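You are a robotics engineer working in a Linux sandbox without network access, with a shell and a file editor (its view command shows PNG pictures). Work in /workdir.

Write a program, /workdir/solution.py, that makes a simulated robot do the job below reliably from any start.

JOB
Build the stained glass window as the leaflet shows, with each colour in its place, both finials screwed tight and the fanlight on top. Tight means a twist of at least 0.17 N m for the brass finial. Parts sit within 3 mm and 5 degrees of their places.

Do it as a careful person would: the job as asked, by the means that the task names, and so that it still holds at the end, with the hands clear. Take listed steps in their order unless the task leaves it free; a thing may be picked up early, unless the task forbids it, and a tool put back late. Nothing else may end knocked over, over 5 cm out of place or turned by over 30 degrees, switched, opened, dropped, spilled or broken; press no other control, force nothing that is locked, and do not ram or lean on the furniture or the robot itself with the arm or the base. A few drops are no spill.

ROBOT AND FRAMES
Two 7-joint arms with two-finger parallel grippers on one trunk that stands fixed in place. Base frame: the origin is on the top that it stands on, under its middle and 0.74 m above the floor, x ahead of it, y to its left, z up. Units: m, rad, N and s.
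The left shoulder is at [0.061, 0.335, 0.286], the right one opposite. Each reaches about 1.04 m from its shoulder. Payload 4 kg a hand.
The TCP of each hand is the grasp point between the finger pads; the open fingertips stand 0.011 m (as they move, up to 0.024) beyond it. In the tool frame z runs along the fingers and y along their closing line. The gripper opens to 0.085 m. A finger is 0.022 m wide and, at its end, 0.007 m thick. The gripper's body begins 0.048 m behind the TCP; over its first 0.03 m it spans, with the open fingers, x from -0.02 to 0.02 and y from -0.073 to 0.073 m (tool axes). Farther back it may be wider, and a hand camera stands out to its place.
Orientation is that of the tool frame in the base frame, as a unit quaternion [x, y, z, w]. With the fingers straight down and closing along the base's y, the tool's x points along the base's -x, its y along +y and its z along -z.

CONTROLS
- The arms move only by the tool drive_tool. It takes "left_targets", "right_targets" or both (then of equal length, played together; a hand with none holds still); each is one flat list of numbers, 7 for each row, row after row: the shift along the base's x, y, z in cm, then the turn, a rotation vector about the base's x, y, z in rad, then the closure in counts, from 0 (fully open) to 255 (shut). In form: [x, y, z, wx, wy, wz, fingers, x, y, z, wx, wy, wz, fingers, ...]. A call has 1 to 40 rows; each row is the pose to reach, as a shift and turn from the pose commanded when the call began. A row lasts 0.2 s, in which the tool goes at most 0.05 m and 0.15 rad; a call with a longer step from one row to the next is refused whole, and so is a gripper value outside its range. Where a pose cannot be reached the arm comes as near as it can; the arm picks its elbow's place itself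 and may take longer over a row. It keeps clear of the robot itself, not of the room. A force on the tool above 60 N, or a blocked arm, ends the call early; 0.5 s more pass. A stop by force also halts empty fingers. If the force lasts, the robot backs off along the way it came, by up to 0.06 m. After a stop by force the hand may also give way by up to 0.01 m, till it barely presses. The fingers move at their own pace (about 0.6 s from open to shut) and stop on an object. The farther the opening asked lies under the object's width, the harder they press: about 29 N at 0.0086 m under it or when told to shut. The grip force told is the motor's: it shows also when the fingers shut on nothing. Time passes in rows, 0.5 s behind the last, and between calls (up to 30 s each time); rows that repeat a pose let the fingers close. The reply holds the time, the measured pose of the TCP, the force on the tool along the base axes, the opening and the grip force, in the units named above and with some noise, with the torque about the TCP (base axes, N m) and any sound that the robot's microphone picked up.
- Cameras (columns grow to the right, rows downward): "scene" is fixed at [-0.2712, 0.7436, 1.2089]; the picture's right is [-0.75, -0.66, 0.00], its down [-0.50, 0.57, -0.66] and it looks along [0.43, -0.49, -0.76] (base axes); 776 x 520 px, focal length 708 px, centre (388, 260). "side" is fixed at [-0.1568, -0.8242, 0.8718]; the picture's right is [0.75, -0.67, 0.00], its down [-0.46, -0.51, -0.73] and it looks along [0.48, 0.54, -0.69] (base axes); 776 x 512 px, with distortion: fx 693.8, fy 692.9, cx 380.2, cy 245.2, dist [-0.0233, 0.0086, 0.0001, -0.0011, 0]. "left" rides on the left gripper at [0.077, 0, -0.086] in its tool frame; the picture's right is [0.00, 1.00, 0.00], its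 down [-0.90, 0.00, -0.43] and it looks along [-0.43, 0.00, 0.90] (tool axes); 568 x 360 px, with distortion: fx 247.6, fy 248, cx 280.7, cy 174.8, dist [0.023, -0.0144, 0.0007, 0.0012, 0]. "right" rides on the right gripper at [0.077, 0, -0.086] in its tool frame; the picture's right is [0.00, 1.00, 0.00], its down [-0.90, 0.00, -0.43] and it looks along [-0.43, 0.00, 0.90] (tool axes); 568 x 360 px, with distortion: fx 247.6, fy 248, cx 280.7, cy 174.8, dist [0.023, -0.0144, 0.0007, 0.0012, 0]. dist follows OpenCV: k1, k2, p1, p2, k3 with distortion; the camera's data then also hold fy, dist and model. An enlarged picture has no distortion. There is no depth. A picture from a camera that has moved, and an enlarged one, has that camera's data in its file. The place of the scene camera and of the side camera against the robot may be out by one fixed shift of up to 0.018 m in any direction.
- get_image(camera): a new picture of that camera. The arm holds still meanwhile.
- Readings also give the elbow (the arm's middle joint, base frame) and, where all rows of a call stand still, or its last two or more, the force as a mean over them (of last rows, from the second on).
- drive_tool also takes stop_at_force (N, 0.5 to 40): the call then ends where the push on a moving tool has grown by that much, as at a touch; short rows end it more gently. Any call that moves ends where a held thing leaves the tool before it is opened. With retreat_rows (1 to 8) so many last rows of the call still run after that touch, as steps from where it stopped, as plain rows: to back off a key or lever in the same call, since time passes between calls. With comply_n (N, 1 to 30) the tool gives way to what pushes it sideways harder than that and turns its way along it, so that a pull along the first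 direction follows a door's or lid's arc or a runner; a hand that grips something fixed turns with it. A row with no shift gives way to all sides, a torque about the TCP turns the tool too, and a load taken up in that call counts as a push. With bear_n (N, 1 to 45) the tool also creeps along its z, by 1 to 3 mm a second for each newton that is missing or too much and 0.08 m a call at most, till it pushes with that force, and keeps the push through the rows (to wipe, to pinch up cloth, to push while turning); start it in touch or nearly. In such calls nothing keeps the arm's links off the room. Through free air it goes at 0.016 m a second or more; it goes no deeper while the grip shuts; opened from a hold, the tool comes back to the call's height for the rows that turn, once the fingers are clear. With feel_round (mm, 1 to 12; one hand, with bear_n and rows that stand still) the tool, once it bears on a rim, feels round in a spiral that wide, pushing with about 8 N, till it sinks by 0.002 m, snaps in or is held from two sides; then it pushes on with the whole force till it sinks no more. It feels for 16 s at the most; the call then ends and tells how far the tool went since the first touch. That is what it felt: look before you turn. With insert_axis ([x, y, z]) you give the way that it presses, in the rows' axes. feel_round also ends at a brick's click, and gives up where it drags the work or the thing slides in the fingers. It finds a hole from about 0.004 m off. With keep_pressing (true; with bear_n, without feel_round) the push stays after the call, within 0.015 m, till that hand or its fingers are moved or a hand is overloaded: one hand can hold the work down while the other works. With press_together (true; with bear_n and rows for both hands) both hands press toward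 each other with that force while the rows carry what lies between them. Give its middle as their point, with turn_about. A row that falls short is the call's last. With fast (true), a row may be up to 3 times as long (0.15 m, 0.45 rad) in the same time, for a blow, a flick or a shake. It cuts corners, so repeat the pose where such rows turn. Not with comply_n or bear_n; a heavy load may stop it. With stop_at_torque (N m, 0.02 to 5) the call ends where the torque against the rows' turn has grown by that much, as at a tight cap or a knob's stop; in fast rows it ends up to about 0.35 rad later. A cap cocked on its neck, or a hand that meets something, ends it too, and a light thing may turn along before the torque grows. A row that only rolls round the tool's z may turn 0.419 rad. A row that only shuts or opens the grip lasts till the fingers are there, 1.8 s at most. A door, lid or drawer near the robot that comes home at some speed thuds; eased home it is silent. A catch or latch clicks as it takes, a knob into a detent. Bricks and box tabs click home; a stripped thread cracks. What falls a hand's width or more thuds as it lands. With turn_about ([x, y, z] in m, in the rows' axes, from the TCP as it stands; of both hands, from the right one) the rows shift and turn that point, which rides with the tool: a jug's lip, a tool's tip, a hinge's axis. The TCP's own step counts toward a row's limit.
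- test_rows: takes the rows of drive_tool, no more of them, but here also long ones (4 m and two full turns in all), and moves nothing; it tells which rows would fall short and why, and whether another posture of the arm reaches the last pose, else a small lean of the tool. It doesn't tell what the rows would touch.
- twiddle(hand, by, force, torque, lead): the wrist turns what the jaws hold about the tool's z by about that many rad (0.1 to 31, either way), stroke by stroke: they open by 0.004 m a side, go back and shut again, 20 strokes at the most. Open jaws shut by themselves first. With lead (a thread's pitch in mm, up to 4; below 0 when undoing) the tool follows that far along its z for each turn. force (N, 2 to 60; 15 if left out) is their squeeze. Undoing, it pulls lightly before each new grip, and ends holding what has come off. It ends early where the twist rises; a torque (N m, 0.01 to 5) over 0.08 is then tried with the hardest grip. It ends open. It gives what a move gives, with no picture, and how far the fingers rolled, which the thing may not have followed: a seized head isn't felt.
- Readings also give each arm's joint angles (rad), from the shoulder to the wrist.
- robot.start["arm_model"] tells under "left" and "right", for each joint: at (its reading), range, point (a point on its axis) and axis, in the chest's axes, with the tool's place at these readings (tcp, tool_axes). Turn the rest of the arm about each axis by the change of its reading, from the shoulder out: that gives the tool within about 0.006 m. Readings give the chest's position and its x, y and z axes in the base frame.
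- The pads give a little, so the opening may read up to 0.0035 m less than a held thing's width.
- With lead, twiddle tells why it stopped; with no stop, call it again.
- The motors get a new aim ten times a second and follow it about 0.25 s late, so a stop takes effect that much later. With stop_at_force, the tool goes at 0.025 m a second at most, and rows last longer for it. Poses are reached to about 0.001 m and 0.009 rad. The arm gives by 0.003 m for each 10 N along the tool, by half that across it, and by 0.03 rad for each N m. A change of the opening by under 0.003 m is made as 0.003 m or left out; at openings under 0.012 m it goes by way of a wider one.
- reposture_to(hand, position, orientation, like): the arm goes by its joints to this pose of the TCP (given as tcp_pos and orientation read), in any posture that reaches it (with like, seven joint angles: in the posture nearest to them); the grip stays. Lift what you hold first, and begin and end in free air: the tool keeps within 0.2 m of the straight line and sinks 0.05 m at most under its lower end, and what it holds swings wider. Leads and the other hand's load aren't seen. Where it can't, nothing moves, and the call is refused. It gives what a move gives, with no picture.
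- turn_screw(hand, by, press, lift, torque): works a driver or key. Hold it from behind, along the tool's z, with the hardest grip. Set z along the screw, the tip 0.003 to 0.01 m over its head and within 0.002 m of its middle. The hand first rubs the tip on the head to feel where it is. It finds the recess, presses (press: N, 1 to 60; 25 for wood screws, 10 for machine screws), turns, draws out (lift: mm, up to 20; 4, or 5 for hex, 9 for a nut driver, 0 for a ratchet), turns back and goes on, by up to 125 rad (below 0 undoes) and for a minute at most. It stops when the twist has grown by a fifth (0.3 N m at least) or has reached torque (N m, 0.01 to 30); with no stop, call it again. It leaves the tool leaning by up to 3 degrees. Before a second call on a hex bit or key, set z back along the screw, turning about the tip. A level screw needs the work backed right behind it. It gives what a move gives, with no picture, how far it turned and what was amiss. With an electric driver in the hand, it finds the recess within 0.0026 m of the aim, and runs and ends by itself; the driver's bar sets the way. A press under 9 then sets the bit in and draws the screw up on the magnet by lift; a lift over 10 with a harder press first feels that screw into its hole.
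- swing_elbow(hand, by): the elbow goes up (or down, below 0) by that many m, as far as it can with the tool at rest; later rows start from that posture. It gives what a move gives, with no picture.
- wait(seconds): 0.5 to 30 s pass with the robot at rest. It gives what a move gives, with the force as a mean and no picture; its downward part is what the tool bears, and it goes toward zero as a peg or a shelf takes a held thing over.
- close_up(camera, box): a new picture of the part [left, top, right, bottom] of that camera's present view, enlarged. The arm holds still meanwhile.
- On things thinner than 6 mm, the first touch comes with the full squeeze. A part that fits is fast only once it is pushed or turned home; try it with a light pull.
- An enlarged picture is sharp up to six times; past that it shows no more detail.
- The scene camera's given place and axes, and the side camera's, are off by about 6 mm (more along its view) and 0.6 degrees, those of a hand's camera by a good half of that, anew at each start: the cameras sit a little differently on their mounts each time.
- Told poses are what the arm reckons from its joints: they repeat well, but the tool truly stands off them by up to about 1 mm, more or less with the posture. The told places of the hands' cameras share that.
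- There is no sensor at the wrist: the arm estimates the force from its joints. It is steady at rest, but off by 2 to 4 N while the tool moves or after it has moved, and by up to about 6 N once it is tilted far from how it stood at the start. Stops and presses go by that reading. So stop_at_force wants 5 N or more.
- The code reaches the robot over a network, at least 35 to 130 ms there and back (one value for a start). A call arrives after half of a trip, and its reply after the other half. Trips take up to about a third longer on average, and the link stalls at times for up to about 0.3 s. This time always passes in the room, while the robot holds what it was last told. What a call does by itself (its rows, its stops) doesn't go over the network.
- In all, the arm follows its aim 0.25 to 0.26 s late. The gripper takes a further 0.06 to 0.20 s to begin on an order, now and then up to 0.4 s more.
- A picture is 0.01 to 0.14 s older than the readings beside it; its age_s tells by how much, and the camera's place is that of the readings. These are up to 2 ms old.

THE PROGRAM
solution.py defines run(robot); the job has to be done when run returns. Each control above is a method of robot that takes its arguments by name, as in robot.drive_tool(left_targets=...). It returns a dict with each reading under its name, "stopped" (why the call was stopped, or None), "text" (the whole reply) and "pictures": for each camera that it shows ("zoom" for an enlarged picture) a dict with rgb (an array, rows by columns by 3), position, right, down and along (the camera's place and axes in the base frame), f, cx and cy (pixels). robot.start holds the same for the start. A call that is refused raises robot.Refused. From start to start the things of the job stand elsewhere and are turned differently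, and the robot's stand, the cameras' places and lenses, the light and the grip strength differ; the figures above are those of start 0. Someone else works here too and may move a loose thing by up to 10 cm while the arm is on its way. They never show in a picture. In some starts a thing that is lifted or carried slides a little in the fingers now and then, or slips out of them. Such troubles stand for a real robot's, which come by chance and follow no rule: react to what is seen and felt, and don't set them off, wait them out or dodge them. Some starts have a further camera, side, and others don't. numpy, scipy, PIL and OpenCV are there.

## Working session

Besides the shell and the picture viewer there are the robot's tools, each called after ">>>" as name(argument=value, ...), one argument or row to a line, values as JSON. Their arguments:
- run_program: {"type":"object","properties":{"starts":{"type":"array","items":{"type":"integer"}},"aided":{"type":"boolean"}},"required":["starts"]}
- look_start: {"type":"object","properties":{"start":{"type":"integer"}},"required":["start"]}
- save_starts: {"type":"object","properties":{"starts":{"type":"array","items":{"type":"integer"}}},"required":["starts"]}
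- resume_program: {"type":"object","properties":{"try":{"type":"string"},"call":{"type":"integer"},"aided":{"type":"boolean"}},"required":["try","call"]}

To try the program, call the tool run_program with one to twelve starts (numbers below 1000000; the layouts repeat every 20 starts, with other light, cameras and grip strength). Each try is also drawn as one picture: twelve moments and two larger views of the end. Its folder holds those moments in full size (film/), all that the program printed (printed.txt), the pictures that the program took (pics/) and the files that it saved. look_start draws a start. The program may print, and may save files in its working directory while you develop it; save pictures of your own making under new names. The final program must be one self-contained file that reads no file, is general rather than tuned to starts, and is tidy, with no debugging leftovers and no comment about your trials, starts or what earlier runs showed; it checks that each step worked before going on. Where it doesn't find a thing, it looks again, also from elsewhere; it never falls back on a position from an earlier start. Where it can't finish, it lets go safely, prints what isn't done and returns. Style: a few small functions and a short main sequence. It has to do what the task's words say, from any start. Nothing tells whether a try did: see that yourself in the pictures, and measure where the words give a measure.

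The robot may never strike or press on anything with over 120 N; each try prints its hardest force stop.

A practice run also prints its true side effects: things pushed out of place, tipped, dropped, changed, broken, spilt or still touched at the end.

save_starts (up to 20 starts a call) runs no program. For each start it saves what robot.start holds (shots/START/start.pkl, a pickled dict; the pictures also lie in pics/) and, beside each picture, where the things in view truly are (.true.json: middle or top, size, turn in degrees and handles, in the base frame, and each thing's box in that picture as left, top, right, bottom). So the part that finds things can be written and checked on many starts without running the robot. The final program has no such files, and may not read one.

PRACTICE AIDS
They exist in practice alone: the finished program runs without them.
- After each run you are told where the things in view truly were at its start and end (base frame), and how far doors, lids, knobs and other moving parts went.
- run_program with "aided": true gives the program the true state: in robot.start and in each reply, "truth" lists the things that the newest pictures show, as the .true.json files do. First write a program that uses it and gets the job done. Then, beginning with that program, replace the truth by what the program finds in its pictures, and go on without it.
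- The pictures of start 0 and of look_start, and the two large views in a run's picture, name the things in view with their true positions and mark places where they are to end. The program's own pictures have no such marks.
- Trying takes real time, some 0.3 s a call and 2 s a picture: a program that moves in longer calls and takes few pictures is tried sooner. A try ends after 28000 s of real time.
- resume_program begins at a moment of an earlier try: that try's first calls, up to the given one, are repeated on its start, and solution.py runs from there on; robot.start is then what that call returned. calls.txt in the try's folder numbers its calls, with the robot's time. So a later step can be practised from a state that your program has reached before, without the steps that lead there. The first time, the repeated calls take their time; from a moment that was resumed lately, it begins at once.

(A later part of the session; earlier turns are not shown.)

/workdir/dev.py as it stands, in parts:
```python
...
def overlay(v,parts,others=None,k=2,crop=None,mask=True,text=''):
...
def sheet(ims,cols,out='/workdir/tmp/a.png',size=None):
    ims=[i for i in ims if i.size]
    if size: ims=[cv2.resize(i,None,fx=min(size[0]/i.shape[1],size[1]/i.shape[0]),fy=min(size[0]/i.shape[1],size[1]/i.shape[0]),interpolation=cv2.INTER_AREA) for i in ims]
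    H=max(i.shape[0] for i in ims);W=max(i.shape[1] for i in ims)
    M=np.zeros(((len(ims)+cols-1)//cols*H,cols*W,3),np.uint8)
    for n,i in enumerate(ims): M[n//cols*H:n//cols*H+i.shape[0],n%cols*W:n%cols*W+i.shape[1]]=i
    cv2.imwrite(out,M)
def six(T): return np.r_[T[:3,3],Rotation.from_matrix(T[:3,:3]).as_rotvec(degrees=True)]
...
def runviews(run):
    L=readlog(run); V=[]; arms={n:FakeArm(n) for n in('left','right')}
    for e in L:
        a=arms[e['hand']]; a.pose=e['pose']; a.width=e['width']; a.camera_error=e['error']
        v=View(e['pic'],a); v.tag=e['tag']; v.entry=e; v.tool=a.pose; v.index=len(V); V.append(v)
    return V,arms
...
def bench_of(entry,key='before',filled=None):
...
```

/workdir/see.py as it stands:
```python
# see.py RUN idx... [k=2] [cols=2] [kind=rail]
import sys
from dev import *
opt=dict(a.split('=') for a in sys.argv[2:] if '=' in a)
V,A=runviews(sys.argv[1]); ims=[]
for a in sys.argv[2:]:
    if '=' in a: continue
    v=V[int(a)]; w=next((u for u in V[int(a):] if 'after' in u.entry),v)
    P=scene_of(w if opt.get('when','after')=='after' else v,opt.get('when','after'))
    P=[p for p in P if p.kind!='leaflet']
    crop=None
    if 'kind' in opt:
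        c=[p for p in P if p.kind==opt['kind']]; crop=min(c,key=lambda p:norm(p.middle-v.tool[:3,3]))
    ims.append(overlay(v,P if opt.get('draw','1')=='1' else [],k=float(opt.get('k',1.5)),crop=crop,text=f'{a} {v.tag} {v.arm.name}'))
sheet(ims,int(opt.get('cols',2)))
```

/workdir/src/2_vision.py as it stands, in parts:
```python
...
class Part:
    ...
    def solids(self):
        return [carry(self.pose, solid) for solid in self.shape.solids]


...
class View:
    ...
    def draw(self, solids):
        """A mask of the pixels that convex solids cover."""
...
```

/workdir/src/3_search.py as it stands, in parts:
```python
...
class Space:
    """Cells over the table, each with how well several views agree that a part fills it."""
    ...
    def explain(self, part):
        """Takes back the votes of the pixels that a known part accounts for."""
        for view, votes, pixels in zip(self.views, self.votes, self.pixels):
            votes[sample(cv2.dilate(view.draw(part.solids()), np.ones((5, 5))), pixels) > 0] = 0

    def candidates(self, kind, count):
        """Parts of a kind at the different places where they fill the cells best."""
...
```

```bash
cd /workdir && ./sm 031 2
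```

```text
031_start66 t=1901 snd-0.37 ba snd1.13 ba1 ! ba:hand over ! ba:hand over snd-1.43 ba pa pa pa pa s5 pa pa pa pa pa pa pa s10 pa6 snd-0.42 ra1 fi:set down fi:set down snd-3.67 fi3 fi:set down fi:set down snd-0.41 fi3 snd-1.58 fa BUILT real 2965 MB 263 cpu 309
      #188 t=276 picked w=18.2 off plan [ 0. 0.06 -0.01]
      #190 t=277 drive_tool stopped in row 4 (left hand): the held thing left the tool; the comman []
   !! the bar slipped out of the fingers
      #276 t=385 picked w=18.2 off plan [-0.69 0. -0.35]
      #278 t=387 drive_tool stopped in row 4 (left hand): the held thing left the tool; the comman ['heard: thud']
   !! the bar slipped out of the fingers
031_start67 t=1986 snd1.2 ba snd0.98 ba s9 snd6.62 ba pa pa ! ! ! ! ! ! ! ! ! ! ! ! ! real 2653 MB 362 cpu 516
      #301 t=420 picked w=6.0 off plan [-0. -0.43 0.15]
      #306 t=425 held q 0.0 moved [ 0. -0. -0. -0. -0. 0.]
   !! the blue pane sits askew in the fingers
      #397 t=559 picked w=6.0 off plan [ 0. 0. -0.24]
      #402 t=564 held q 0.0 moved [-0. -0. -0. -0. -0. -0.]
   !! the blue pane sits askew in the fingers
   !! ENOUGH
031_start68 t=1364 snd0.16 ba1 ! s11 snd10.29 ba ba:hand over ! ! ! ! ! ! ! ! ! ! ! ! real 2455 MB 258 cpu 953
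      #151 t=224 picked w=18.0 off plan [-0. -0.04 0.47]
      #155 t=228 drive_tool stopped in row 4 (left hand): the held thing left the tool; the comman ['heard: thud']
   !! the bar slipped out of the fingers
      #268 t=417 inspected bar q 0.69 moved [ 0.2 -1.5 -0.3] turned 1 4 up [ 0.04 -1. -0.01] pics 59 60
      #271 t=439 pick right bar [324. -55. 10.] hand over approach [ 0.34 0.02 -0.94] cam [-0.04 1. 0.01] goal [542. -84. 92.]
   !! the fingers missed the bar
      #343 t=554 bar [331. -53. 11.] up [-0.01 -1. -0.01] 0.7
      #343 t=554 ==== place bar [60.5 6. ]
   !! no bar is found within reach
      #405 t=646 bar [331. -54. 12.] up [-0.01 -1. -0. ] 0.73
      #405 t=646 ==== place bar [60.5 6. ]
   !! no bar is found within reach
   !! ENOUGH
031_start69 t=1570 snd-23.24 ba5 ! ! ! ! ! ! ! ! ! ! ! ! ! real 1917 MB 254 cpu 226
      #122 t=197 sounded [ 2.09 -0.6 -23.24]
      #139 t=214 in [-1.98 1.09 6.71]
   !! the frame is not where it was
      #222 t=318 calibrated left 0.45 [-1.55 0.79 3.77 0.29 -0.03 -0.5 ] [387.66 19.7 0.09 -0. 0.04 2.12]
      #235 t=348 calibrated right 0.49 [ 3.05 -0.31 3. 0.29 -0.09 -0.28] [387.02 20.22 0.13 0.01 0.06 2.19]
   !! the frame is not found
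      #310 t=444 calibrated left 0.46 [-1.17 1.19 4.11 0.35 -0.09 -0.39] [387.44 19.71 0.05 0. 0.02 2.04]
      #323 t=472 calibrated right 0.49 [ 3.09 -0.12 3.52 0.38 -0.09 -0.2 ] [387.19 20.42 0.04 0.03 0.04 2.11]
   !! the frame is not found
   !! ENOUGH
031_start70 t=2353 snd0.06 ba s10 snd8.36 ba snd0.17 ba pa pa pa pa pa pa pa pa pa pa pa pa snd0.57 ra2 fi:set down fi:set down snd-2.2 fi ! fi:set down snd-23.24 fi ! ! ! ! ! ! ! ! ! ! ! ! real 3710 MB 282 cpu 738
      #1218 t=1256 ==== place finial [125. 194.]
      #1252 t=1274 inspected finial q 0.15 moved [0. 0. 0.] turned 0 0 up [ 0.26 -0.96 0.13] pics 125 127
   !! the finial is not where it was
      #1401 t=1464 twiddle the grip shut on nothing ['heard: thud', 'fingers rolled: 2.967', '[0.3816, 0.1422, 0.2462]']
      #1401 t=1464 screwed False
   !! the finial does not sit in its place
      #1468 t=1537 finial [109. 365. 15.] up [-0.15 0.99 -0. ] 0.71
      #1468 t=1537 ==== place finial [125. 194.]
   !! no finial is found within reach
      #1530 t=1631 finial [110. 364. 16.] up [0.2 0.88 0.42] 0.68
      #1530 t=1631 ==== place finial [125. 194.]
   !! no finial is found within reach
   !! ENOUGH
031_start71 t=1577 s8 snd6.44 ba1 s11 snd8.69 ba1 snd-0.67 ba pa pa pa pa pa pa pa pa pa pa pa pa snd0.41 ra fi:set down fi:set down snd-0.16 fi fi:set down fi:set down snd0.23 fi snd-2.2 fa BUILT real 2542 MB 257 cpu 270
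```

```bash
cd /workdir && W=230 ./pr 031_start69 'unreachable' | sed -n '1,45p'; sed -n '112,145p' runs/031_start69/calls.txt | tr '\n' ';'; echo; W=230 ./pr 031_start70 'unreachable' | sed -n '/#13[6-9][0-9] /,/#1468/p' | head -40
```

```text
--- /workdir/runs/031_start69
#79 t=108 calibrated left 0.85 [-1.25  1.06  3.68  0.32 -0.06 -0.43] [380.45  19.65   0.47   0.02  -0.04  -0.03]
#92 t=137 calibrated right 0.86 [ 2.95 -0.02  2.58  0.32 -0.03 -0.28] [380.5   20.46   0.47   0.02  -0.06   0.07]
#92 t=137 survey: frame [380.5   20.46   0.07] leaflet [ 523.83 -416.97    1.19] 19 loose of 19 pic 27
#92 t=137      rail [461. 341.  26.] up [ 0.01 -0.04  1.  ] 0.75 
#92 t=137      fanlight [496. 311.  53.] up [-0.01 -0.    1.  ] 0.79 
#92 t=137      finial [283.  91.  13.] up [-0.32  0.95 -0.07] 0.81 
#92 t=137      finial [246. 367.  22.] up [-0.44 -0.88  0.16] 0.78 
#92 t=137 ==== place bar [-60.5   6. ]
#105 t=178 inspected bar q 0.86 moved [ 0.5 -0.9  0.8] turned 0 5 up [-0. -0.  1.]  pics 28 30
#106 t=178 pick left bar [391. 250. 103.] build approach [ 0.  0. -1.] cam [-0.08 -1.   -0.  ] goal [381. -40.   6.]
#112 t=185 picked w=18.0 off plan [ 0.    0.55 -0.4 ]
#117 t=192     drive_tool  ['heard: thud']
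#118 t=192    frame q 0.54 moved [ 0.24 -0.45 -0.02  0.01] pic 31
#118 t=192    held q 0.29 moved [ 1.21 -0.11  3.   -0.02 -0.31  0.05] 
#120 t=195     drive_tool stopped in row 1 (left hand): the force on the tool changed by as much []
#121 t=196     drive_tool stopped in row 1 (left hand): the force on the tool changed by as much []
#122 t=197    sounded [  2.09  -0.6  -23.24]
#124 t=199     drive_tool stopped in row 1 (left hand): the force on the tool changed by as much []
#127 t=202     drive_tool stopped in row 1 (left hand): the force on the tool changed by as much []
#130 t=205     drive_tool stopped in row 1 (left hand): the force on the tool changed by as much []
#133 t=208     drive_tool stopped in row 1 (left hand): the force on the tool changed by as much []
#136 t=210     drive_tool stopped in row 1 (left hand): the force on the tool changed by as much []
#139 t=214     drive_tool stopped in row 2 (left hand): the force on the tool changed by as much []
#139 t=214    in [-1.98  1.09  6.71]
the frame is not where it was
#209 t=288     posture reposture_to right [-2.53 -0.81 -2.14  0.36 -1.07  2.03  1.22] [ 303.  -142.   572.9] -> [-0.81  0.15  0.09  1.3  -0.01  1.69  0.9 ] [  99.  -378.9  701.9] tcp moved [-262.8 -630.4   -0.1]
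#222 t=318 calibrated left 0.45 [-1.55  0.79  3.77  0.29 -0.03 -0.5 ] [387.66  19.7    0.09  -0.     0.04   2.12]
#235 t=348 calibrated right 0.49 [ 3.05 -0.31  3.    0.29 -0.09 -0.28] [387.02  20.22   0.13   0.01   0.06   2.19]
the frame is not found
#268 t=385     posture reposture_to left [-2.41 -0.71 -2.07  0.64 -0.96  2.01  1.56] [257.  132.9 601.2] -> [-0.84  0.15  0.06  1.3  -0.01  1.69  0.9 ] [ 98. 381. 702.] tcp moved [-225.4  600.8    0. ]
#310 t=444 calibrated left 0.46 [-1.17  1.19  4.11  0.35 -0.09 -0.39] [387.44  19.71   0.05   0.     0.02   2.04]
#323 t=472 calibrated right 0.49 [ 3.09 -0.12  3.52  0.38 -0.09 -0.2 ] [387.19  20.42   0.04   0.03   0.04   2.11]
the frame is not found
#398 t=568 calibrated left 0.46 [-1.14  0.84  3.77  0.32 -0.11 -0.42] [387.63  19.77  -0.     0.01   0.02   2.09]
#411 t=597 calibrated right 0.49 [ 2.95  0.29  3.17  0.47 -0.02 -0.25] [387.39  20.24   0.02   0.02   0.03   2.12]
the frame is not found
#486 t=689 calibrated left 0.48 [-1.54  0.84  4.3   0.33 -0.02 -0.48] [387.52  19.74   0.08   0.     0.03   2.07]
#499 t=719 calibrated right 0.49 [ 3.06 -0.59  3.04  0.22 -0.08 -0.21] [387.18  20.29   0.15   0.01   0.05   2.15]
the frame is not found
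#574 t=809 calibrated left 0.47 [-1.24  0.65  4.21  0.32 -0.06 -0.41] [387.48  19.75   0.01   0.     0.03   2.01]
#587 t=838 calibrated right 0.47 [ 3.12 -0.07  3.2   0.33 -0.12 -0.25] [387.24  20.39  -0.     0.03   0.04   2.1 ]
the frame is not found
#649 t=900     posture reposture_to right [-2.54 -0.8  -2.22  0.35 -1.02  2.05  1.32] [ 302.9 -143.   575.2] -> [-0.79  0.15  0.12  1.3  -0.02  1.69  0.91] [ 100.1 -377.9  702. ] tcp moved [-251.6 -635.3   -0.5]
#662 t=932 calibrated left 0.44 [-1.23  0.86  4.15  0.39 -0.06 -0.37] [387.44  19.6   -0.02  -0.01   0.02   2.  ]
112 185.0 s drive_tool;113 185.2 s test_rows;114 186.8 s drive_tool;115 188.9 s drive_tool;116 190.2 s drive_tool;117 192.5 s drive_tool;118 192.5 s get_image;119 193.7 s drive_tool;120 195.0 s drive_tool;121 196.0 s drive_tool;122 196.8 s drive_tool;123 197.5 s drive_tool;124 198.8 s drive_tool;125 199.6 s drive_tool;126 200.3 s drive_tool;127 201.7 s drive_tool;128 202.4 s drive_tool;129 203.2 s drive_tool;130 204.6 s drive_tool;131 205.4 s drive_tool;132 206.1 s drive_tool;133 207.5 s drive_tool;134 208.3 s drive_tool;135 209.0 s drive_tool;136 210.5 s drive_tool;137 211.3 s drive_tool;138 212.0 s drive_tool;139 214.1 s drive_tool;140 215.0 s drive_tool;141 216.0 s drive_tool;142 216.9 s drive_tool;143 217.0 s test_rows;144 218.1 s drive_tool;145 218.2 s get_image;
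#1360 t=1396 picked w=25.1 off plan [0.   0.5  0.42]
#1360 t=1396 set down finial [511.68  81.54   0.38   0.     0.     0.  ]
#1368 t=1410     drive_tool stopped in row 2 (left hand): the force on the tool changed by as much []
#1371 t=1413 ==== place finial [125. 194.]
#1382 t=1419 inspected finial q 1.0 moved [ 0.8  0.2 -0.8] turned 1 0 up [-0.   -0.01  1.  ]  pics 155 157
#1383 t=1419 pick left finial [513.  82.  20.] build approach [ 0.    0.01 -1.  ] cam [-0.   -1.   -0.01] goal [379. 142. 194.]
#1389 t=1428 picked w=24.7 off plan [0.   0.54 0.32]
#1394 t=1433    frame q 0.87 moved [ 0.51  0.08  0.02 -0.07] pic 158
#1394 t=1433    held q 0.17 moved [ 0.15 -0.07 -1.54  0.01 -0.   -0.  ] 
#1396 t=1436     drive_tool stopped in row 1 (left hand): the force on the tool changed by as much []
#1397 t=1437     drive_tool stopped in row 1 (left hand): the force on the tool changed by as much []
#1398 t=1439    sounded [ -0.07  -0.14 -23.24]
#1400 t=1441     drive_tool stopped in row 1 (left hand): the force on the tool changed by as much []
#1400 t=1441    in [ 0.99 -0.13  1.09]
#1401 t=1464     twiddle the grip shut on nothing ['heard: thud', 'fingers rolled: 2.967', '[0.3816, 0.1422, 0.2462]']
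#1401 t=1464    screwed False
the finial does not sit in its place
#1439 t=1508     posture reposture_to left [-2.41 -0.71 -2.07  0.64 -0.97  2.02  1.56] [258. 133. 601.] -> [-0.83  0.15  0.07  1.3  -0.01  1.69  0.9 ] [ 99.1 380.1 701.8] tcp moved [-225.2  601.     0.2]
#1468 t=1537 survey: frame [383.84  16.83   1.98] leaflet [ 531.93 -411.15    1.08] 2 loose of 2 pic 176
```

View /workdir/runs/031_start69/film.png

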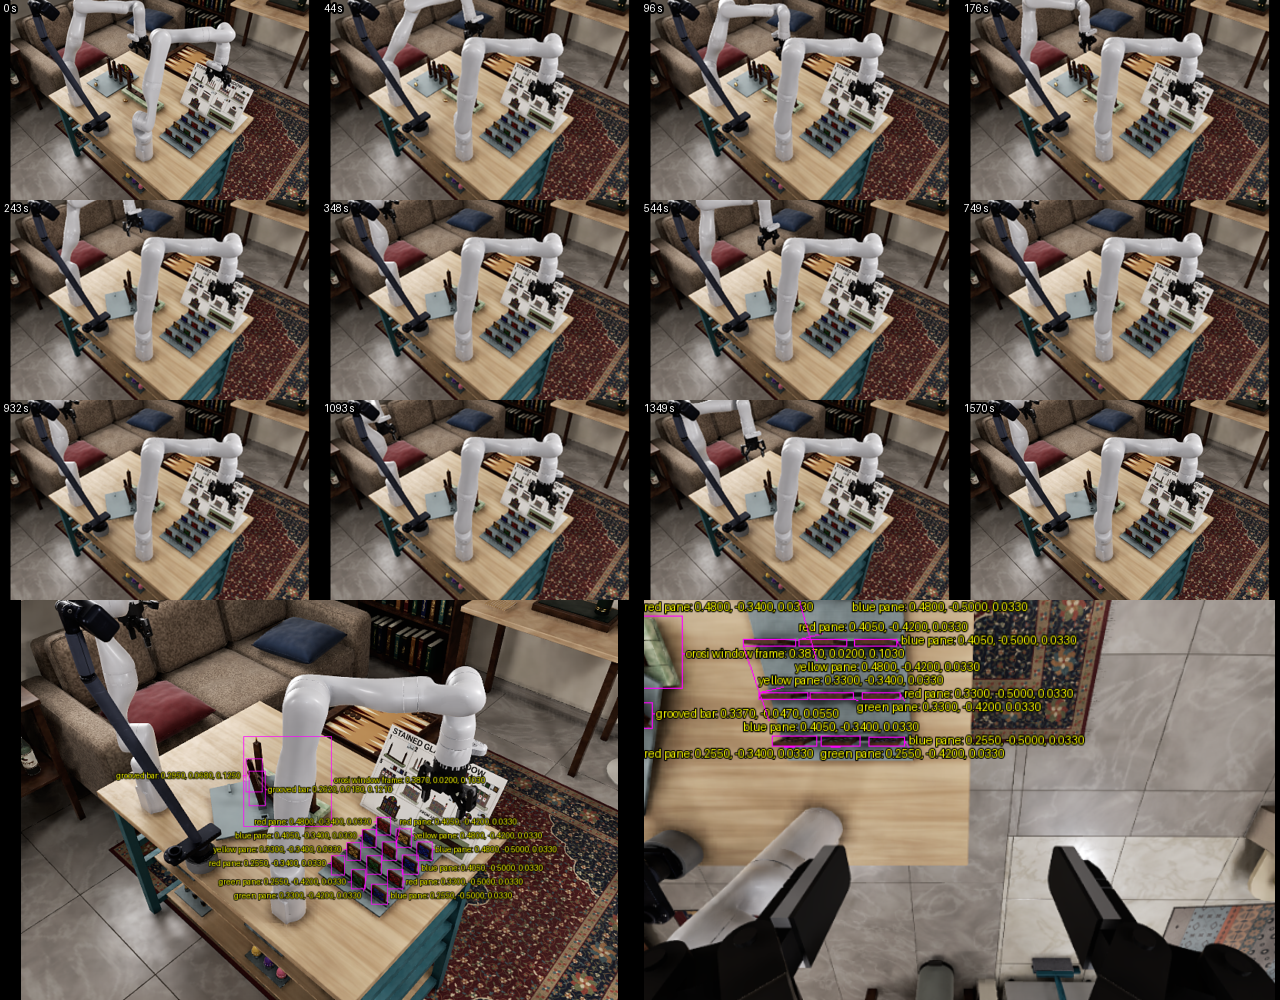

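```bash
cd /workdir && ./py see.py 031_start69 28 29 30 31 k=1.2 cols=2; grep -h 'pick .* bar .* build approach \[ *-\?0\. *-\?0\. *-1' runs/0{25,26,27,28,29,31}*/printed.txt | grep -o 'cam \[ *[-0-9.]*' | sed 's/cam \[ *//' | sort -n | uniq -c | tr '\n' ' '; echo; for r in 025 027 028 029 031; do grep -h 'pick left bar \[[23]9. [23]' runs/$r*/printed.txt | grep -o 'cam \[ *[-0-9.]*' | sed 's/cam \[ *//' | tr '\n' ' '; echo; done
```

```text
      1 -0.1       1 -0.08       1 -0.06       4 -0.04       5 -0.03      11 -0.02       7 -0.01       6 -0.       5 0.      15 0.01       6 0.02       4 0.03       1 0.04       1 0.07       1 0.11 
```

View /workdir/tmp/a.png

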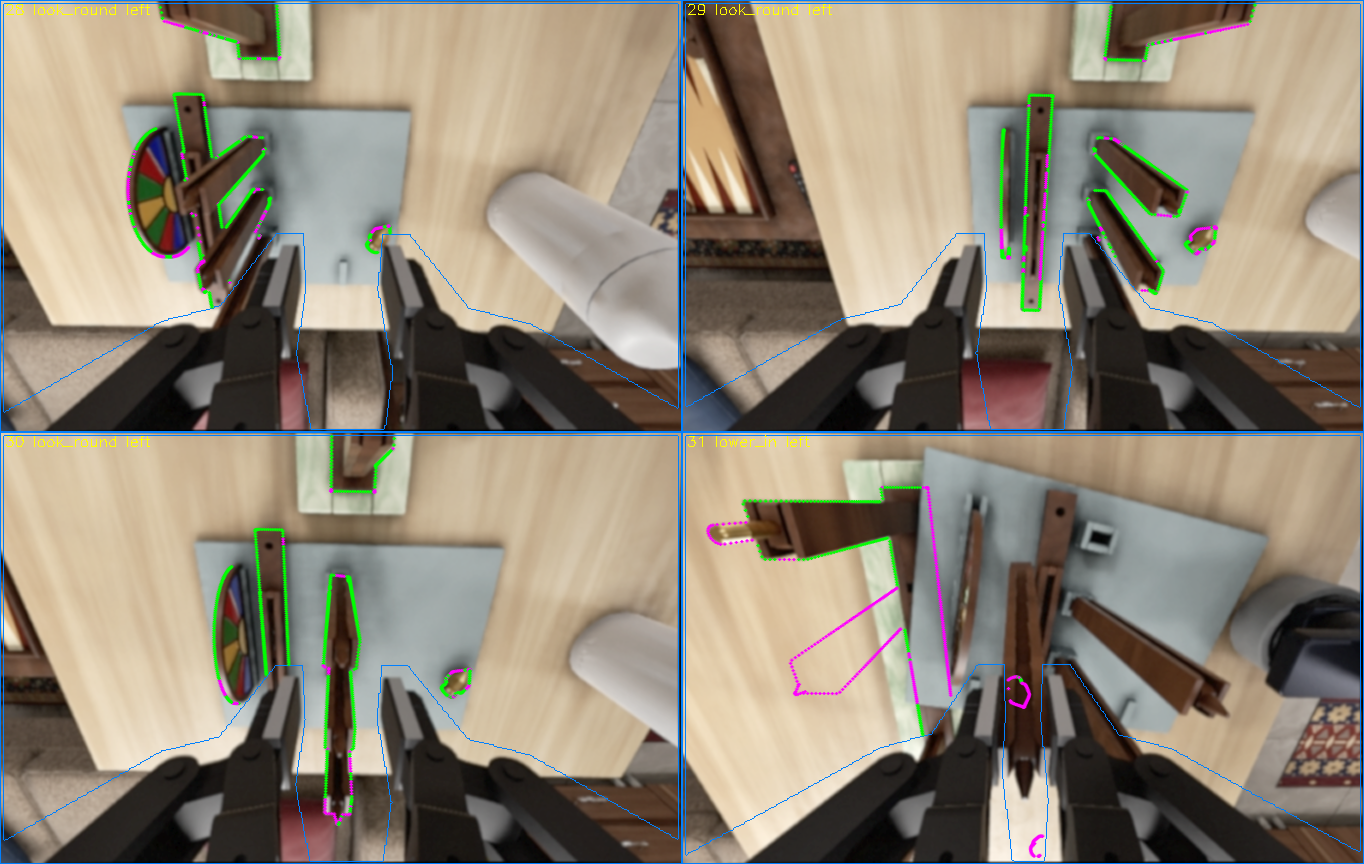

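```bash
cd /workdir && grep 'pick .* bar .* build approach' runs/0{2[0-9],31}*/printed.txt | grep 'cam \[ *-\?0\.\(0[5-9]\|1\)' | cut -c6-170; W=200 ./pr 031_start67 'unreachable\|posture' | sed -n '/#2[6-9][0-9] /,/#402/p' | head -40; ./py see.py 031_start67 $(grep -o 'frame q.*pic [0-9]*' runs/031_start67/printed.txt | awk '{print $NF}' | sed -n '7p;9p;11p;12p') k=1.2 cols=2 when=before
```

```text
020_start7/printed.txt:#104 t=174 pick left bar [289. 251. 102.] build approach [-0. -0. -1.] cam [-0.06 -1.    0.  ] goal [281. -39.   6.]
021_start0/printed.txt:#104 t=178 pick left bar [390. 250. 102.] build approach [ 0.  0. -1.] cam [-0.06 -1.   -0.  ] goal [391. -33.   6.]
021_start7/printed.txt:#138 t=212 pick left bar [288. 371. 101.] build approach [-0.  0. -1.] cam [ 0.09 -1.   -0.  ] goal [280.  21.   6.]
021_start7/printed.txt:#172 t=248 pick left bar [289. 310. 102.] build approach [-0.  0. -1.] cam [ 0.06 -1.   -0.  ] goal [280.  82.   6.]
023_start6/printed.txt:#411 t=598 pick left bar [280.  20.  95.] build approach [-0.  0. -1.] cam [ 0.05 -1.   -0.  ] goal [380.  20.   7.]
023_start8/printed.txt:#138 t=215 pick left bar [390. 310. 103.] build approach [-0. -0. -1.] cam [-0.07 -1.    0.  ] goal [391.  27.   6.]
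023_start8/printed.txt:#410 t=570 pick left bar [292.  29.  95.] build approach [-0. -0. -1.] cam [-0.08 -1.    0.  ] goal [391.  26.   6.]
023_start8/printed.txt:#442 t=598 pick left bar [390. 370. 103.] build approach [ 0.  0. -1.] cam [-0.08 -1.   -0.  ] goal [391.  87.   6.]
024_start29/printed.txt:#179 t=245 pick left bar [389. 311. 102.] build approach [-0.  0. -1.] cam [ 0.05 -1.   -0.  ] goal [379.  82.   6.]
024_start31/printed.txt:#269 t=370 pick left bar [288.  20.  94.] build approach [ 0.  0. -1.] cam [-0.05 -1.   -0.  ] goal [386.  81.   6.]
024_start6/printed.txt:#142 t=219 pick left bar [390. 250. 103.] build approach [-0.  0. -1.] cam [ 0.05 -1.   -0.  ] goal [380.  20.   6.]
027_start41/printed.txt:#179 t=264 pick left bar [391. 260. 103.] build approach [ 0.  0. -1.] cam [-0.1 -1.  -0. ] goal [380.  30.   6.]
027_start51/printed.txt:#106 t=182 pick left bar [390. 250. 102.] build approach [-0.  0. -1.] cam [ 0.07 -1.   -0.  ] goal [387. -41.   6.]
027_start51/printed.txt:#189 t=289 pick left bar [386. 374. 103.] build approach [ 0.   -0.05 -1.  ] cam [ 0.05 -1.    0.06] goal [388. -41.   6.]
027_start56/printed.txt:#408 t=563 pick left bar [548.  12.  95.] build approach [-0.  0. -1.] cam [ 0.11 -0.99 -0.  ] goal [379.  80.   6.]
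028_start41/printed.txt:#184 t=270 pick left bar [391. 260. 102.] build approach [ 0.  0. -1.] cam [-0.06 -1.   -0.  ] goal [380.  31.   6.]
029_start65/printed.txt:#142 t=217 pick left bar [391. 310. 102.] build approach [ 0.    0.01 -1.  ] cam [-0.1  -1.   -0.01] goal [380.  20.   6.]
031_start66/printed.txt:#143 t=223 pick left bar [390. 371. 100.] build approach [-0.    0.01 -1.  ] cam [ 0.09 -1.   -0.01] goal [380.  20.   6.]
031_start69/printed.txt:#106 t=178 pick left bar [391. 250. 103.] build approach [ 0.  0. -1.] cam [-0.08 -1.   -0.  ] goal [381. -40.   6.]
#264 t=377 picked w=6.0 off plan [-0.   -0.03 -0.1 ]
#270 t=384    frame q 0.89 moved [ 0.44 -0.12 -0.01 -0.04] pic 51
#270 t=384    held q 0.56 moved [-0.34 -0.32 -0.54 -0.07  0.04  0.05] 
#270 t=384    lean [-0.06 -0.73]
#274 t=392    in [ 0.18 -0.27 39.54]
#280 t=397    frame q 0.84 moved [ 0.09 -0.19  0.02 -0.  ] pic 52
#280 t=397    filled q 0.71 
#280 t=397 ==== place blue pane [30.25 30.  ]
#294 t=411 inspected blue pane q 0.91 moved [ 0.  -0.3  2. ] turned 2 1 up [ 0.01 -0.    1.  ]  pics 53 55
#295 t=411 pick right blue pane [ 316. -343.   32.] build approach [-0.  0. -1.] cam [ 0.01 -1.   -0.  ] goal [280.  50.  70.]
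#301 t=420 picked w=6.0 off plan [-0.   -0.43  0.15]
#306 t=425    frame q 0.88 moved [-0.19  0.19  0.02 -0.  ] pic 56
#306 t=425    held q 0.0 moved [ 0. -0. -0. -0. -0.  0.] 
the blue pane sits askew in the fingers
#308 t=427 set down blue pane [ 316.1  -342.49    7.11    0.16   -0.      0.4 ]
#313 t=434     drive_tool stopped in row 2 (right hand): the force on the tool changed by as muc []
#378 t=512 sits in survey blue pane False 0.36
#378 t=512 survey: frame [280.63  20.67  -0.07] leaflet [318.64 271.02  -0.15] 12 loose of 14 pic 74
#378 t=512      finial [224. 262.  19.] up [-0.99  0.1  -0.1 ] 0.84 
#378 t=512      finial [220. 370.  18.] up [ 0.84 -0.54 -0.03] 0.72 
#378 t=512      pane [ 463. -475.   29.] up [ 0.09 -0.    1.  ] 0.47 
#378 t=512 ==== place blue pane [30.25 30.  ]
#390 t=551 inspected blue pane q 0.94 moved [ 0.  -0.5  1.5] turned 1 0 up [ 0. -0.  1.]  pics 75 77
#391 t=551 pick right blue pane [ 316. -342.   31.] build approach [-0.  0. -1.] cam [ 0. -1. -0.] goal [281.  51.  70.]
#397 t=559 picked w=6.0 off plan [ 0.    0.   -0.24]
#402 t=564    frame q 0.92 moved [-0.71  0.2   0.01 -0.06] pic 78
```

View /workdir/tmp/a.png

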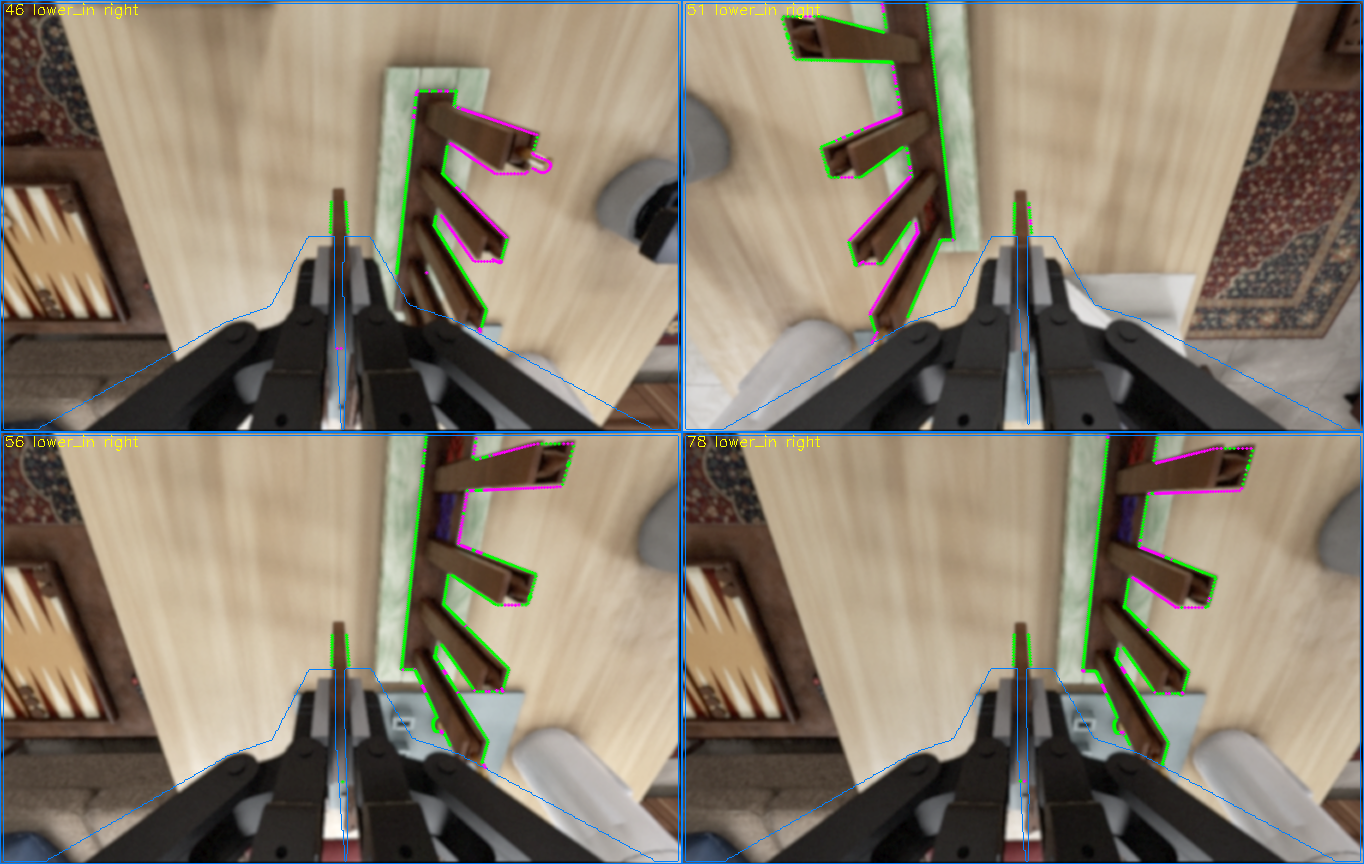

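```bash
cd /workdir && grep -h 'survey: frame' runs/0{2[0-9],31}*/printed.txt | awk '{print}' | grep -o 'leaflet \[[^]]*\]' | tr -d '[]' | awk '{printf "%d,%d,%d ", $2,$3,$4}' | tr ' ' '\n' | uniq | tr '\n' ' '; echo; cat > tmp/t63.py <<'E'
from dev import *
V,A=runviews('031_start67')
views=V[:28]
for a in A.values(): a.camera_error=next(v for v in V[28:] if v.arm is a).entry['error']
b=bench_of(V[28].entry,'before')
sp=Space(views[:18]); sp.explain(b.frame)
C=list(sp.candidates('drawings',4))
for d in C: print(six(d.pose))
ims=[]
for i in (0,2,3,9,11,12):
    v=views[i]; im=overlay(v,[],k=1,text=str(i))
    for d,c in zip(C,((0,0,255),(0,255,0),(255,0,0),(0,255,255))):
        cs,_=cv2.findContours(v.draw(d.solids()),cv2.RETR_LIST,cv2.CHAIN_APPROX_SIMPLE); cv2.drawContours(im,cs,-1,c,1)
    ims.append(im)
sheet(ims,2)
E
./py tmp/t63.py; W=200 ./pr 031_start68 'unreachable\|posture' | sed -n '/#15[0-9] /,/#405/p' | head -50
```

```text
529,-458,0 529,-416,0 527,-404,1 533,-412,0 439,-419,0 528,-412,0 530,-418,0 522,-414,0 529,-412,0 530,-414,0 528,-412,0 439,-419,1 524,-411,0 527,-412,0 528,-408,0 529,-414,0 529,-403,0 533,-410,0 533,-413,0 438,-415,0 529,-409,-1 528,-412,0 529,-412,0 528,-415,0 524,-410,0 528,-404,1 531,-411,0 529,-410,0 523,-414,1 529,-410,0 526,-416,0 531,-414,1 524,-414,0 517,-415,-1 528,-418,0 517,-416,0 528,-412,0 528,-467,0 526,-462,0 445,-415,0 439,-414,1 526,-414,0 529,-414,0 473,-414,0 478,-412,0 519,-407,1 526,-407,2 536,-416,0 538,-414,0 529,-468,-1 526,-418,0 443,-415,1 473,-414,0 519,-407,1 530,-409,0 526,-461,0 526,-412,0 530,-412,0 521,-414,0 522,-414,0 523,-412,1 318,271,0 527,-408,-1 523,-416,1 531,-411,1 521,-416,0 
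[ 440.28 -411.98   -0.      0.      0.      0.75]
[371.32 318.77   0.     0.     0.   177.22]
[ 418.28  381.52   -0.     -0.     -0.   -177.3 ]
[ 141.63 -438.12   -0.      0.      0.     -0.16]
#151 t=224 picked w=18.0 off plan [-0.   -0.04  0.47]
#155 t=228     drive_tool stopped in row 4 (left hand): the held thing left the tool; the comman ['heard: thud']
the bar slipped out of the fingers
#221 t=297 sits in survey bar False 0.05
#221 t=297 survey: frame [391.19  25.9   -0.95] leaflet [ 527.47 -408.32   -1.08] 18 loose of 18 pic 53
#221 t=297      fanlight [496. 310.  51.] up [-0. -0.  1.] 0.92 
#221 t=297      finial [290. 275.  26.] up [-0.   -0.03  1.  ] 0.97 
#221 t=297      finial [262. 356.  19.] up [-0.22  0.95 -0.24] 0.73 
#221 t=297      rail [381. 428.  29.] up [-0.01 -0.19  0.98] 0.8 
#221 t=297      bar [323. -54.  10.] up [ 0.03 -1.    0.  ] 0.8 
#221 t=297 ==== place bar [0. 6.]
#233 t=333 inspected bar q 0.91 moved [-0.3  0.6 -1.8] turned 0 4 up [-0.   -0.01  1.  ]  pics 54 56
#234 t=333 pick left bar [390. 370. 102.] build approach [ 0.    0.01 -1.  ] cam [-0.04 -1.   -0.01] goal [391.  26.   6.]
#240 t=340 picked w=18.0 off plan [0.   0.21 0.11]
#244 t=344    frame q 0.83 moved [ 0.69  0.13  0.   -0.  ] pic 57
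#244 t=344    held q 0.81 moved [  0.58   0.28 -11.42   0.03  -0.05   0.02] 
#246 t=349     drive_tool stopped in row 2 (left hand): the force on the tool changed by as much []
#247 t=350    sounded [-0.01  0.02 10.29]
#249 t=353     drive_tool stopped in row 2 (left hand): the force on the tool changed by as much []
#249 t=353    in [ 0.11  0.89 -0.51]
#255 t=358    frame q 0.83 moved [-0.14  0.14 -0.    0.08] pic 58
#255 t=358    filled q 0.83 
#255 t=358 ==== place bar [60.5  6. ]
#267 t=417     swing_elbow  ['right hand out of reach, approached as far as the arm can: row 1']
#268 t=417 inspected bar q 0.69 moved [ 0.2 -1.5 -0.3] turned 1 4 up [ 0.04 -1.   -0.01]  pics 59 60
#271 t=439 pick right bar [324. -55.  10.] hand over approach [ 0.34  0.02 -0.94] cam [-0.04  1.    0.01] goal [542. -84.  92.]
#278 t=481     drive_tool stopped in row 2 (right hand): the force on the tool changed by as muc []
the fingers missed the bar
#343 t=554 sits in survey bar False 0.02
#343 t=554 survey: frame [391.76  25.86  -0.72] leaflet [ 527.47 -408.32   -1.08] 17 loose of 17 pic 78
#343 t=554      fanlight [495. 309.  51.] up [ 0.01 -0.    1.  ] 0.87 
#343 t=554      finial [290. 275.  26.] up [-0.01 -0.01  1.  ] 0.91 
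#343 t=554      finial [261. 355.  20.] up [-0.    0.01  1.  ] 0.69 
#343 t=554      rail [381. 428.  29.] up [ 0.   -0.22  0.98] 0.84 
#343 t=554      bar [331. -53.  11.] up [-0.01 -1.   -0.01] 0.7 
#343 t=554 ==== place bar [60.5  6. ]
no bar is found within reach
#405 t=646 sits in survey bar False 0.04
```

View /workdir/tmp/a.png

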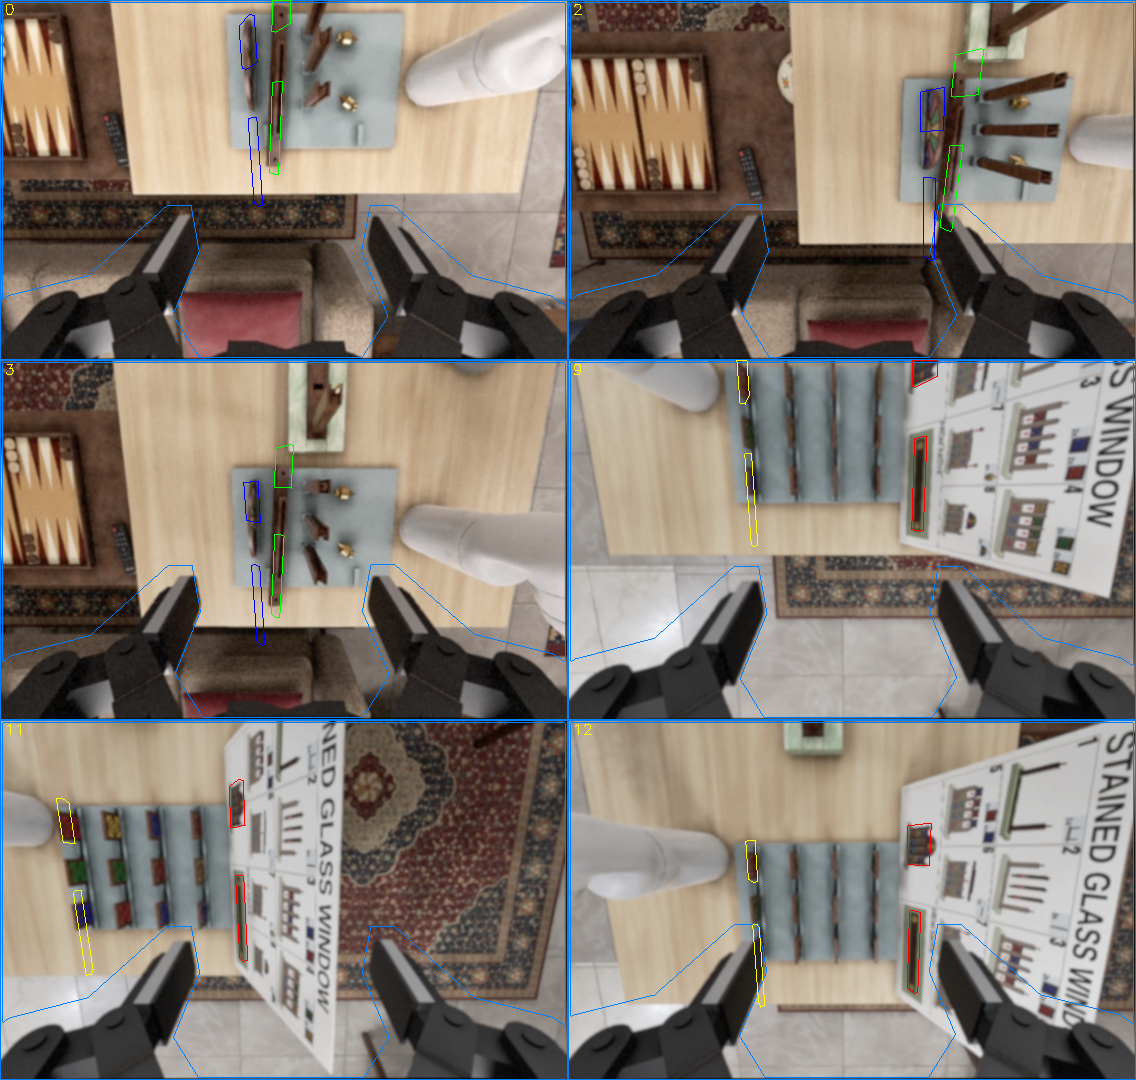

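```bash
cd /workdir && ./py see.py 031_start70 $(grep -B1 -A4 'pick left finial.*build' runs/031_start70/printed.txt | grep -o 'frame q.*pic [0-9]*' | awk '{print $NF}') k=1.2 cols=2 when=before; grep -c . runs/031_start70/calls.txt; grep 'stopped in row\|sounded' runs/031_start70/printed.txt | sed -n '1,14p' | cut -c1-90;  for f in runs/0{28,29,31}*/printed.txt; do grep -B2 sounded $f | awk -v f=$f '/stopped in row/{n++; r=r" "$7} /sounded/{ if(n>1) print f, r, $0; n=0; r=""} /^--/{n=0;r=""}'; done | cut -c6-120
```

```text
2026
#120 t=188     drive_tool stopped in row 2 (left hand): the force on the tool changed by a
#121 t=189    sounded [-0.   -0.    0.06]
#123 t=192     drive_tool stopped in row 2 (left hand): the force on the tool changed by a
#157 t=227     drive_tool stopped in row 2 (left hand): the force on the tool changed by a
#158 t=228    sounded [0.01 0.01 8.36]
#160 t=231     drive_tool stopped in row 2 (left hand): the force on the tool changed by a
#191 t=261     drive_tool stopped in row 2 (left hand): the force on the tool changed by a
#192 t=262    sounded [-0.   -0.    0.17]
#194 t=265     drive_tool stopped in row 2 (left hand): the force on the tool changed by a
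#672 t=772     drive_tool stopped in row 2 (left hand): the force on the tool changed by a
#673 t=774    sounded [ 0.   -0.    0.57]
#675 t=776     drive_tool stopped in row 2 (left hand): the force on the tool changed by a
#678 t=779     drive_tool stopped in row 1 (left hand): the force on the tool changed by a
#681 t=783     drive_tool stopped in row 2 (left hand): the force on the tool changed by a
028_start41/printed.txt  2 1 #122 t=209    sounded [-0.    0.   -0.35]
028_start41/printed.txt  2 1 #161 t=252    sounded [ 0.   -0.01 -2.29]
028_start41/printed.txt  2 1 #198 t=288    sounded [ 0.   -0.   -0.03]
028_start41/printed.txt  2 1 #893 t=1012    sounded [-0.01  0.01  1.91]
028_start41/printed.txt  2 1 #980 t=1124    sounded [ 0.   -0.   -0.52]
028_start41/printed.txt  2 1 #1305 t=1697    sounded [ 0.01 -0.01 -4.09]
028_start41/printed.txt  2 1 #1351 t=1945    sounded [-0.   -0.   -1.59]
028_start42/printed.txt  2 1 #122 t=197    sounded [ 0.   -0.    0.75]
028_start42/printed.txt  2 1 #168 t=243    sounded [ 0.   -0.    0.95]
028_start42/printed.txt  2 1 #204 t=278    sounded [-0.    0.    0.22]
028_start42/printed.txt  2 1 #721 t=844    sounded [0.   0.   1.29]
028_start42/printed.txt  2 1 #866 t=1001    sounded [0.   0.   0.68]
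028_start42/printed.txt  2 1 #992 t=1396    sounded [-0.   -0.   -0.74]
028_start42/printed.txt  2 1 #1038 t=1629    sounded [ 0.    0.   -0.64]
028_start44/printed.txt  2 1 #122 t=210    sounded [-0.   0.   0.1]
028_start44/printed.txt  2 1 #160 t=250    sounded [ 0.   -0.    0.52]
028_start44/printed.txt  2 1 #196 t=288    sounded [0.02 0.06 9.13]
028_start44/printed.txt  2 1 #682 t=848    sounded [0.   0.   0.79]
028_start44/printed.txt  2 1 #772 t=946    sounded [ 0.   -0.01  0.79]
028_start44/printed.txt  2 1 #1000 t=1414    sounded [0.   0.   0.32]
028_start44/printed.txt  2 1 #1050 t=1656    sounded [-0.    0.01 -1.09]
028_start47/printed.txt  2 1 #123 t=200    sounded [0.02 0.01 6.62]
028_start47/printed.txt  2 1 #160 t=234    sounded [0.   0.01 5.69]
028_start47/printed.txt  2 1 #197 t=267    sounded [0.01 0.01 5.34]
028_start47/printed.txt  2 1 #738 t=857    sounded [0.01 0.   3.69]
028_start47/printed.txt  2 1 #827 t=944    sounded [ 0.    0.01 -1.39]
028_start47/printed.txt  2 1 #939 t=1320    sounded [ 0.   -0.   -0.09]
028_start47/printed.txt  2 1 #983 t=1562    sounded [-0.   -0.01 -1.21]
028_start53/printed.txt  2 1 #122 t=203    sounded [0.   0.   0.79]
028_start53/printed.txt  2 1 #161 t=243    sounded [0.02 0.04 8.02]
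028_start53/printed.txt  2 1 #197 t=275    sounded [0.01 0.04 8.79]
028_start53/printed.txt  2 1 #813 t=948    sounded [-0.   -0.    0.03]
028_start53/printed.txt  2 1 #906 t=1045    sounded [-0.   -0.    0.39]
028_start53/printed.txt  2 1 #991 t=1311    sounded [-0.    0.    0.13]
028_start53/printed.txt  2 1 #1031 t=1528    sounded [ 0.    0.   -1.15]
028_start56/printed.txt  2 1 #122 t=193    sounded [ 0.   -0.    0.29]
028_start56/printed.txt  2 1 #273 t=379    sounded [-0.    0.    0.47]
028_start56/printed.txt  2 1 #465 t=615    sounded [-0.    0.   -0.52]
028_start56/printed.txt  2 1 #505 t=668    sounded [0.   0.02 8.25]
028_start56/printed.txt  2 1 #602 t=767    sounded [-0.01  0.01 -1.67]
028_start56/printed.txt  2 1 #1104 t=1300    sounded [-0.02  0.   -5.43]
028_start56/printed.txt  2 1 #1156 t=1356    sounded [-0.   -0.    0.41]
028_start56/printed.txt  2 1 #1209 t=1410    sounded [ 0.01 -0.   -1.42]
028_start56/printed.txt  2 1 #1254 t=1451    sounded [-0.    0.    0.31]
028_start56/printed.txt  2 1 #1372 t=1763    sounded [ 0.   -0.    0.36]
028_start56/printed.txt  2 1 #1419 t=1996    sounded [-0.    0.01 -1.47]
031_start69/printed.txt  1 1 #122 t=197    sounded [  2.09  -0.6  -23.24]
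031_start70/printed.txt  1 1 #1398 t=1439    sounded [ -0.07  -0.14 -23.24]
```

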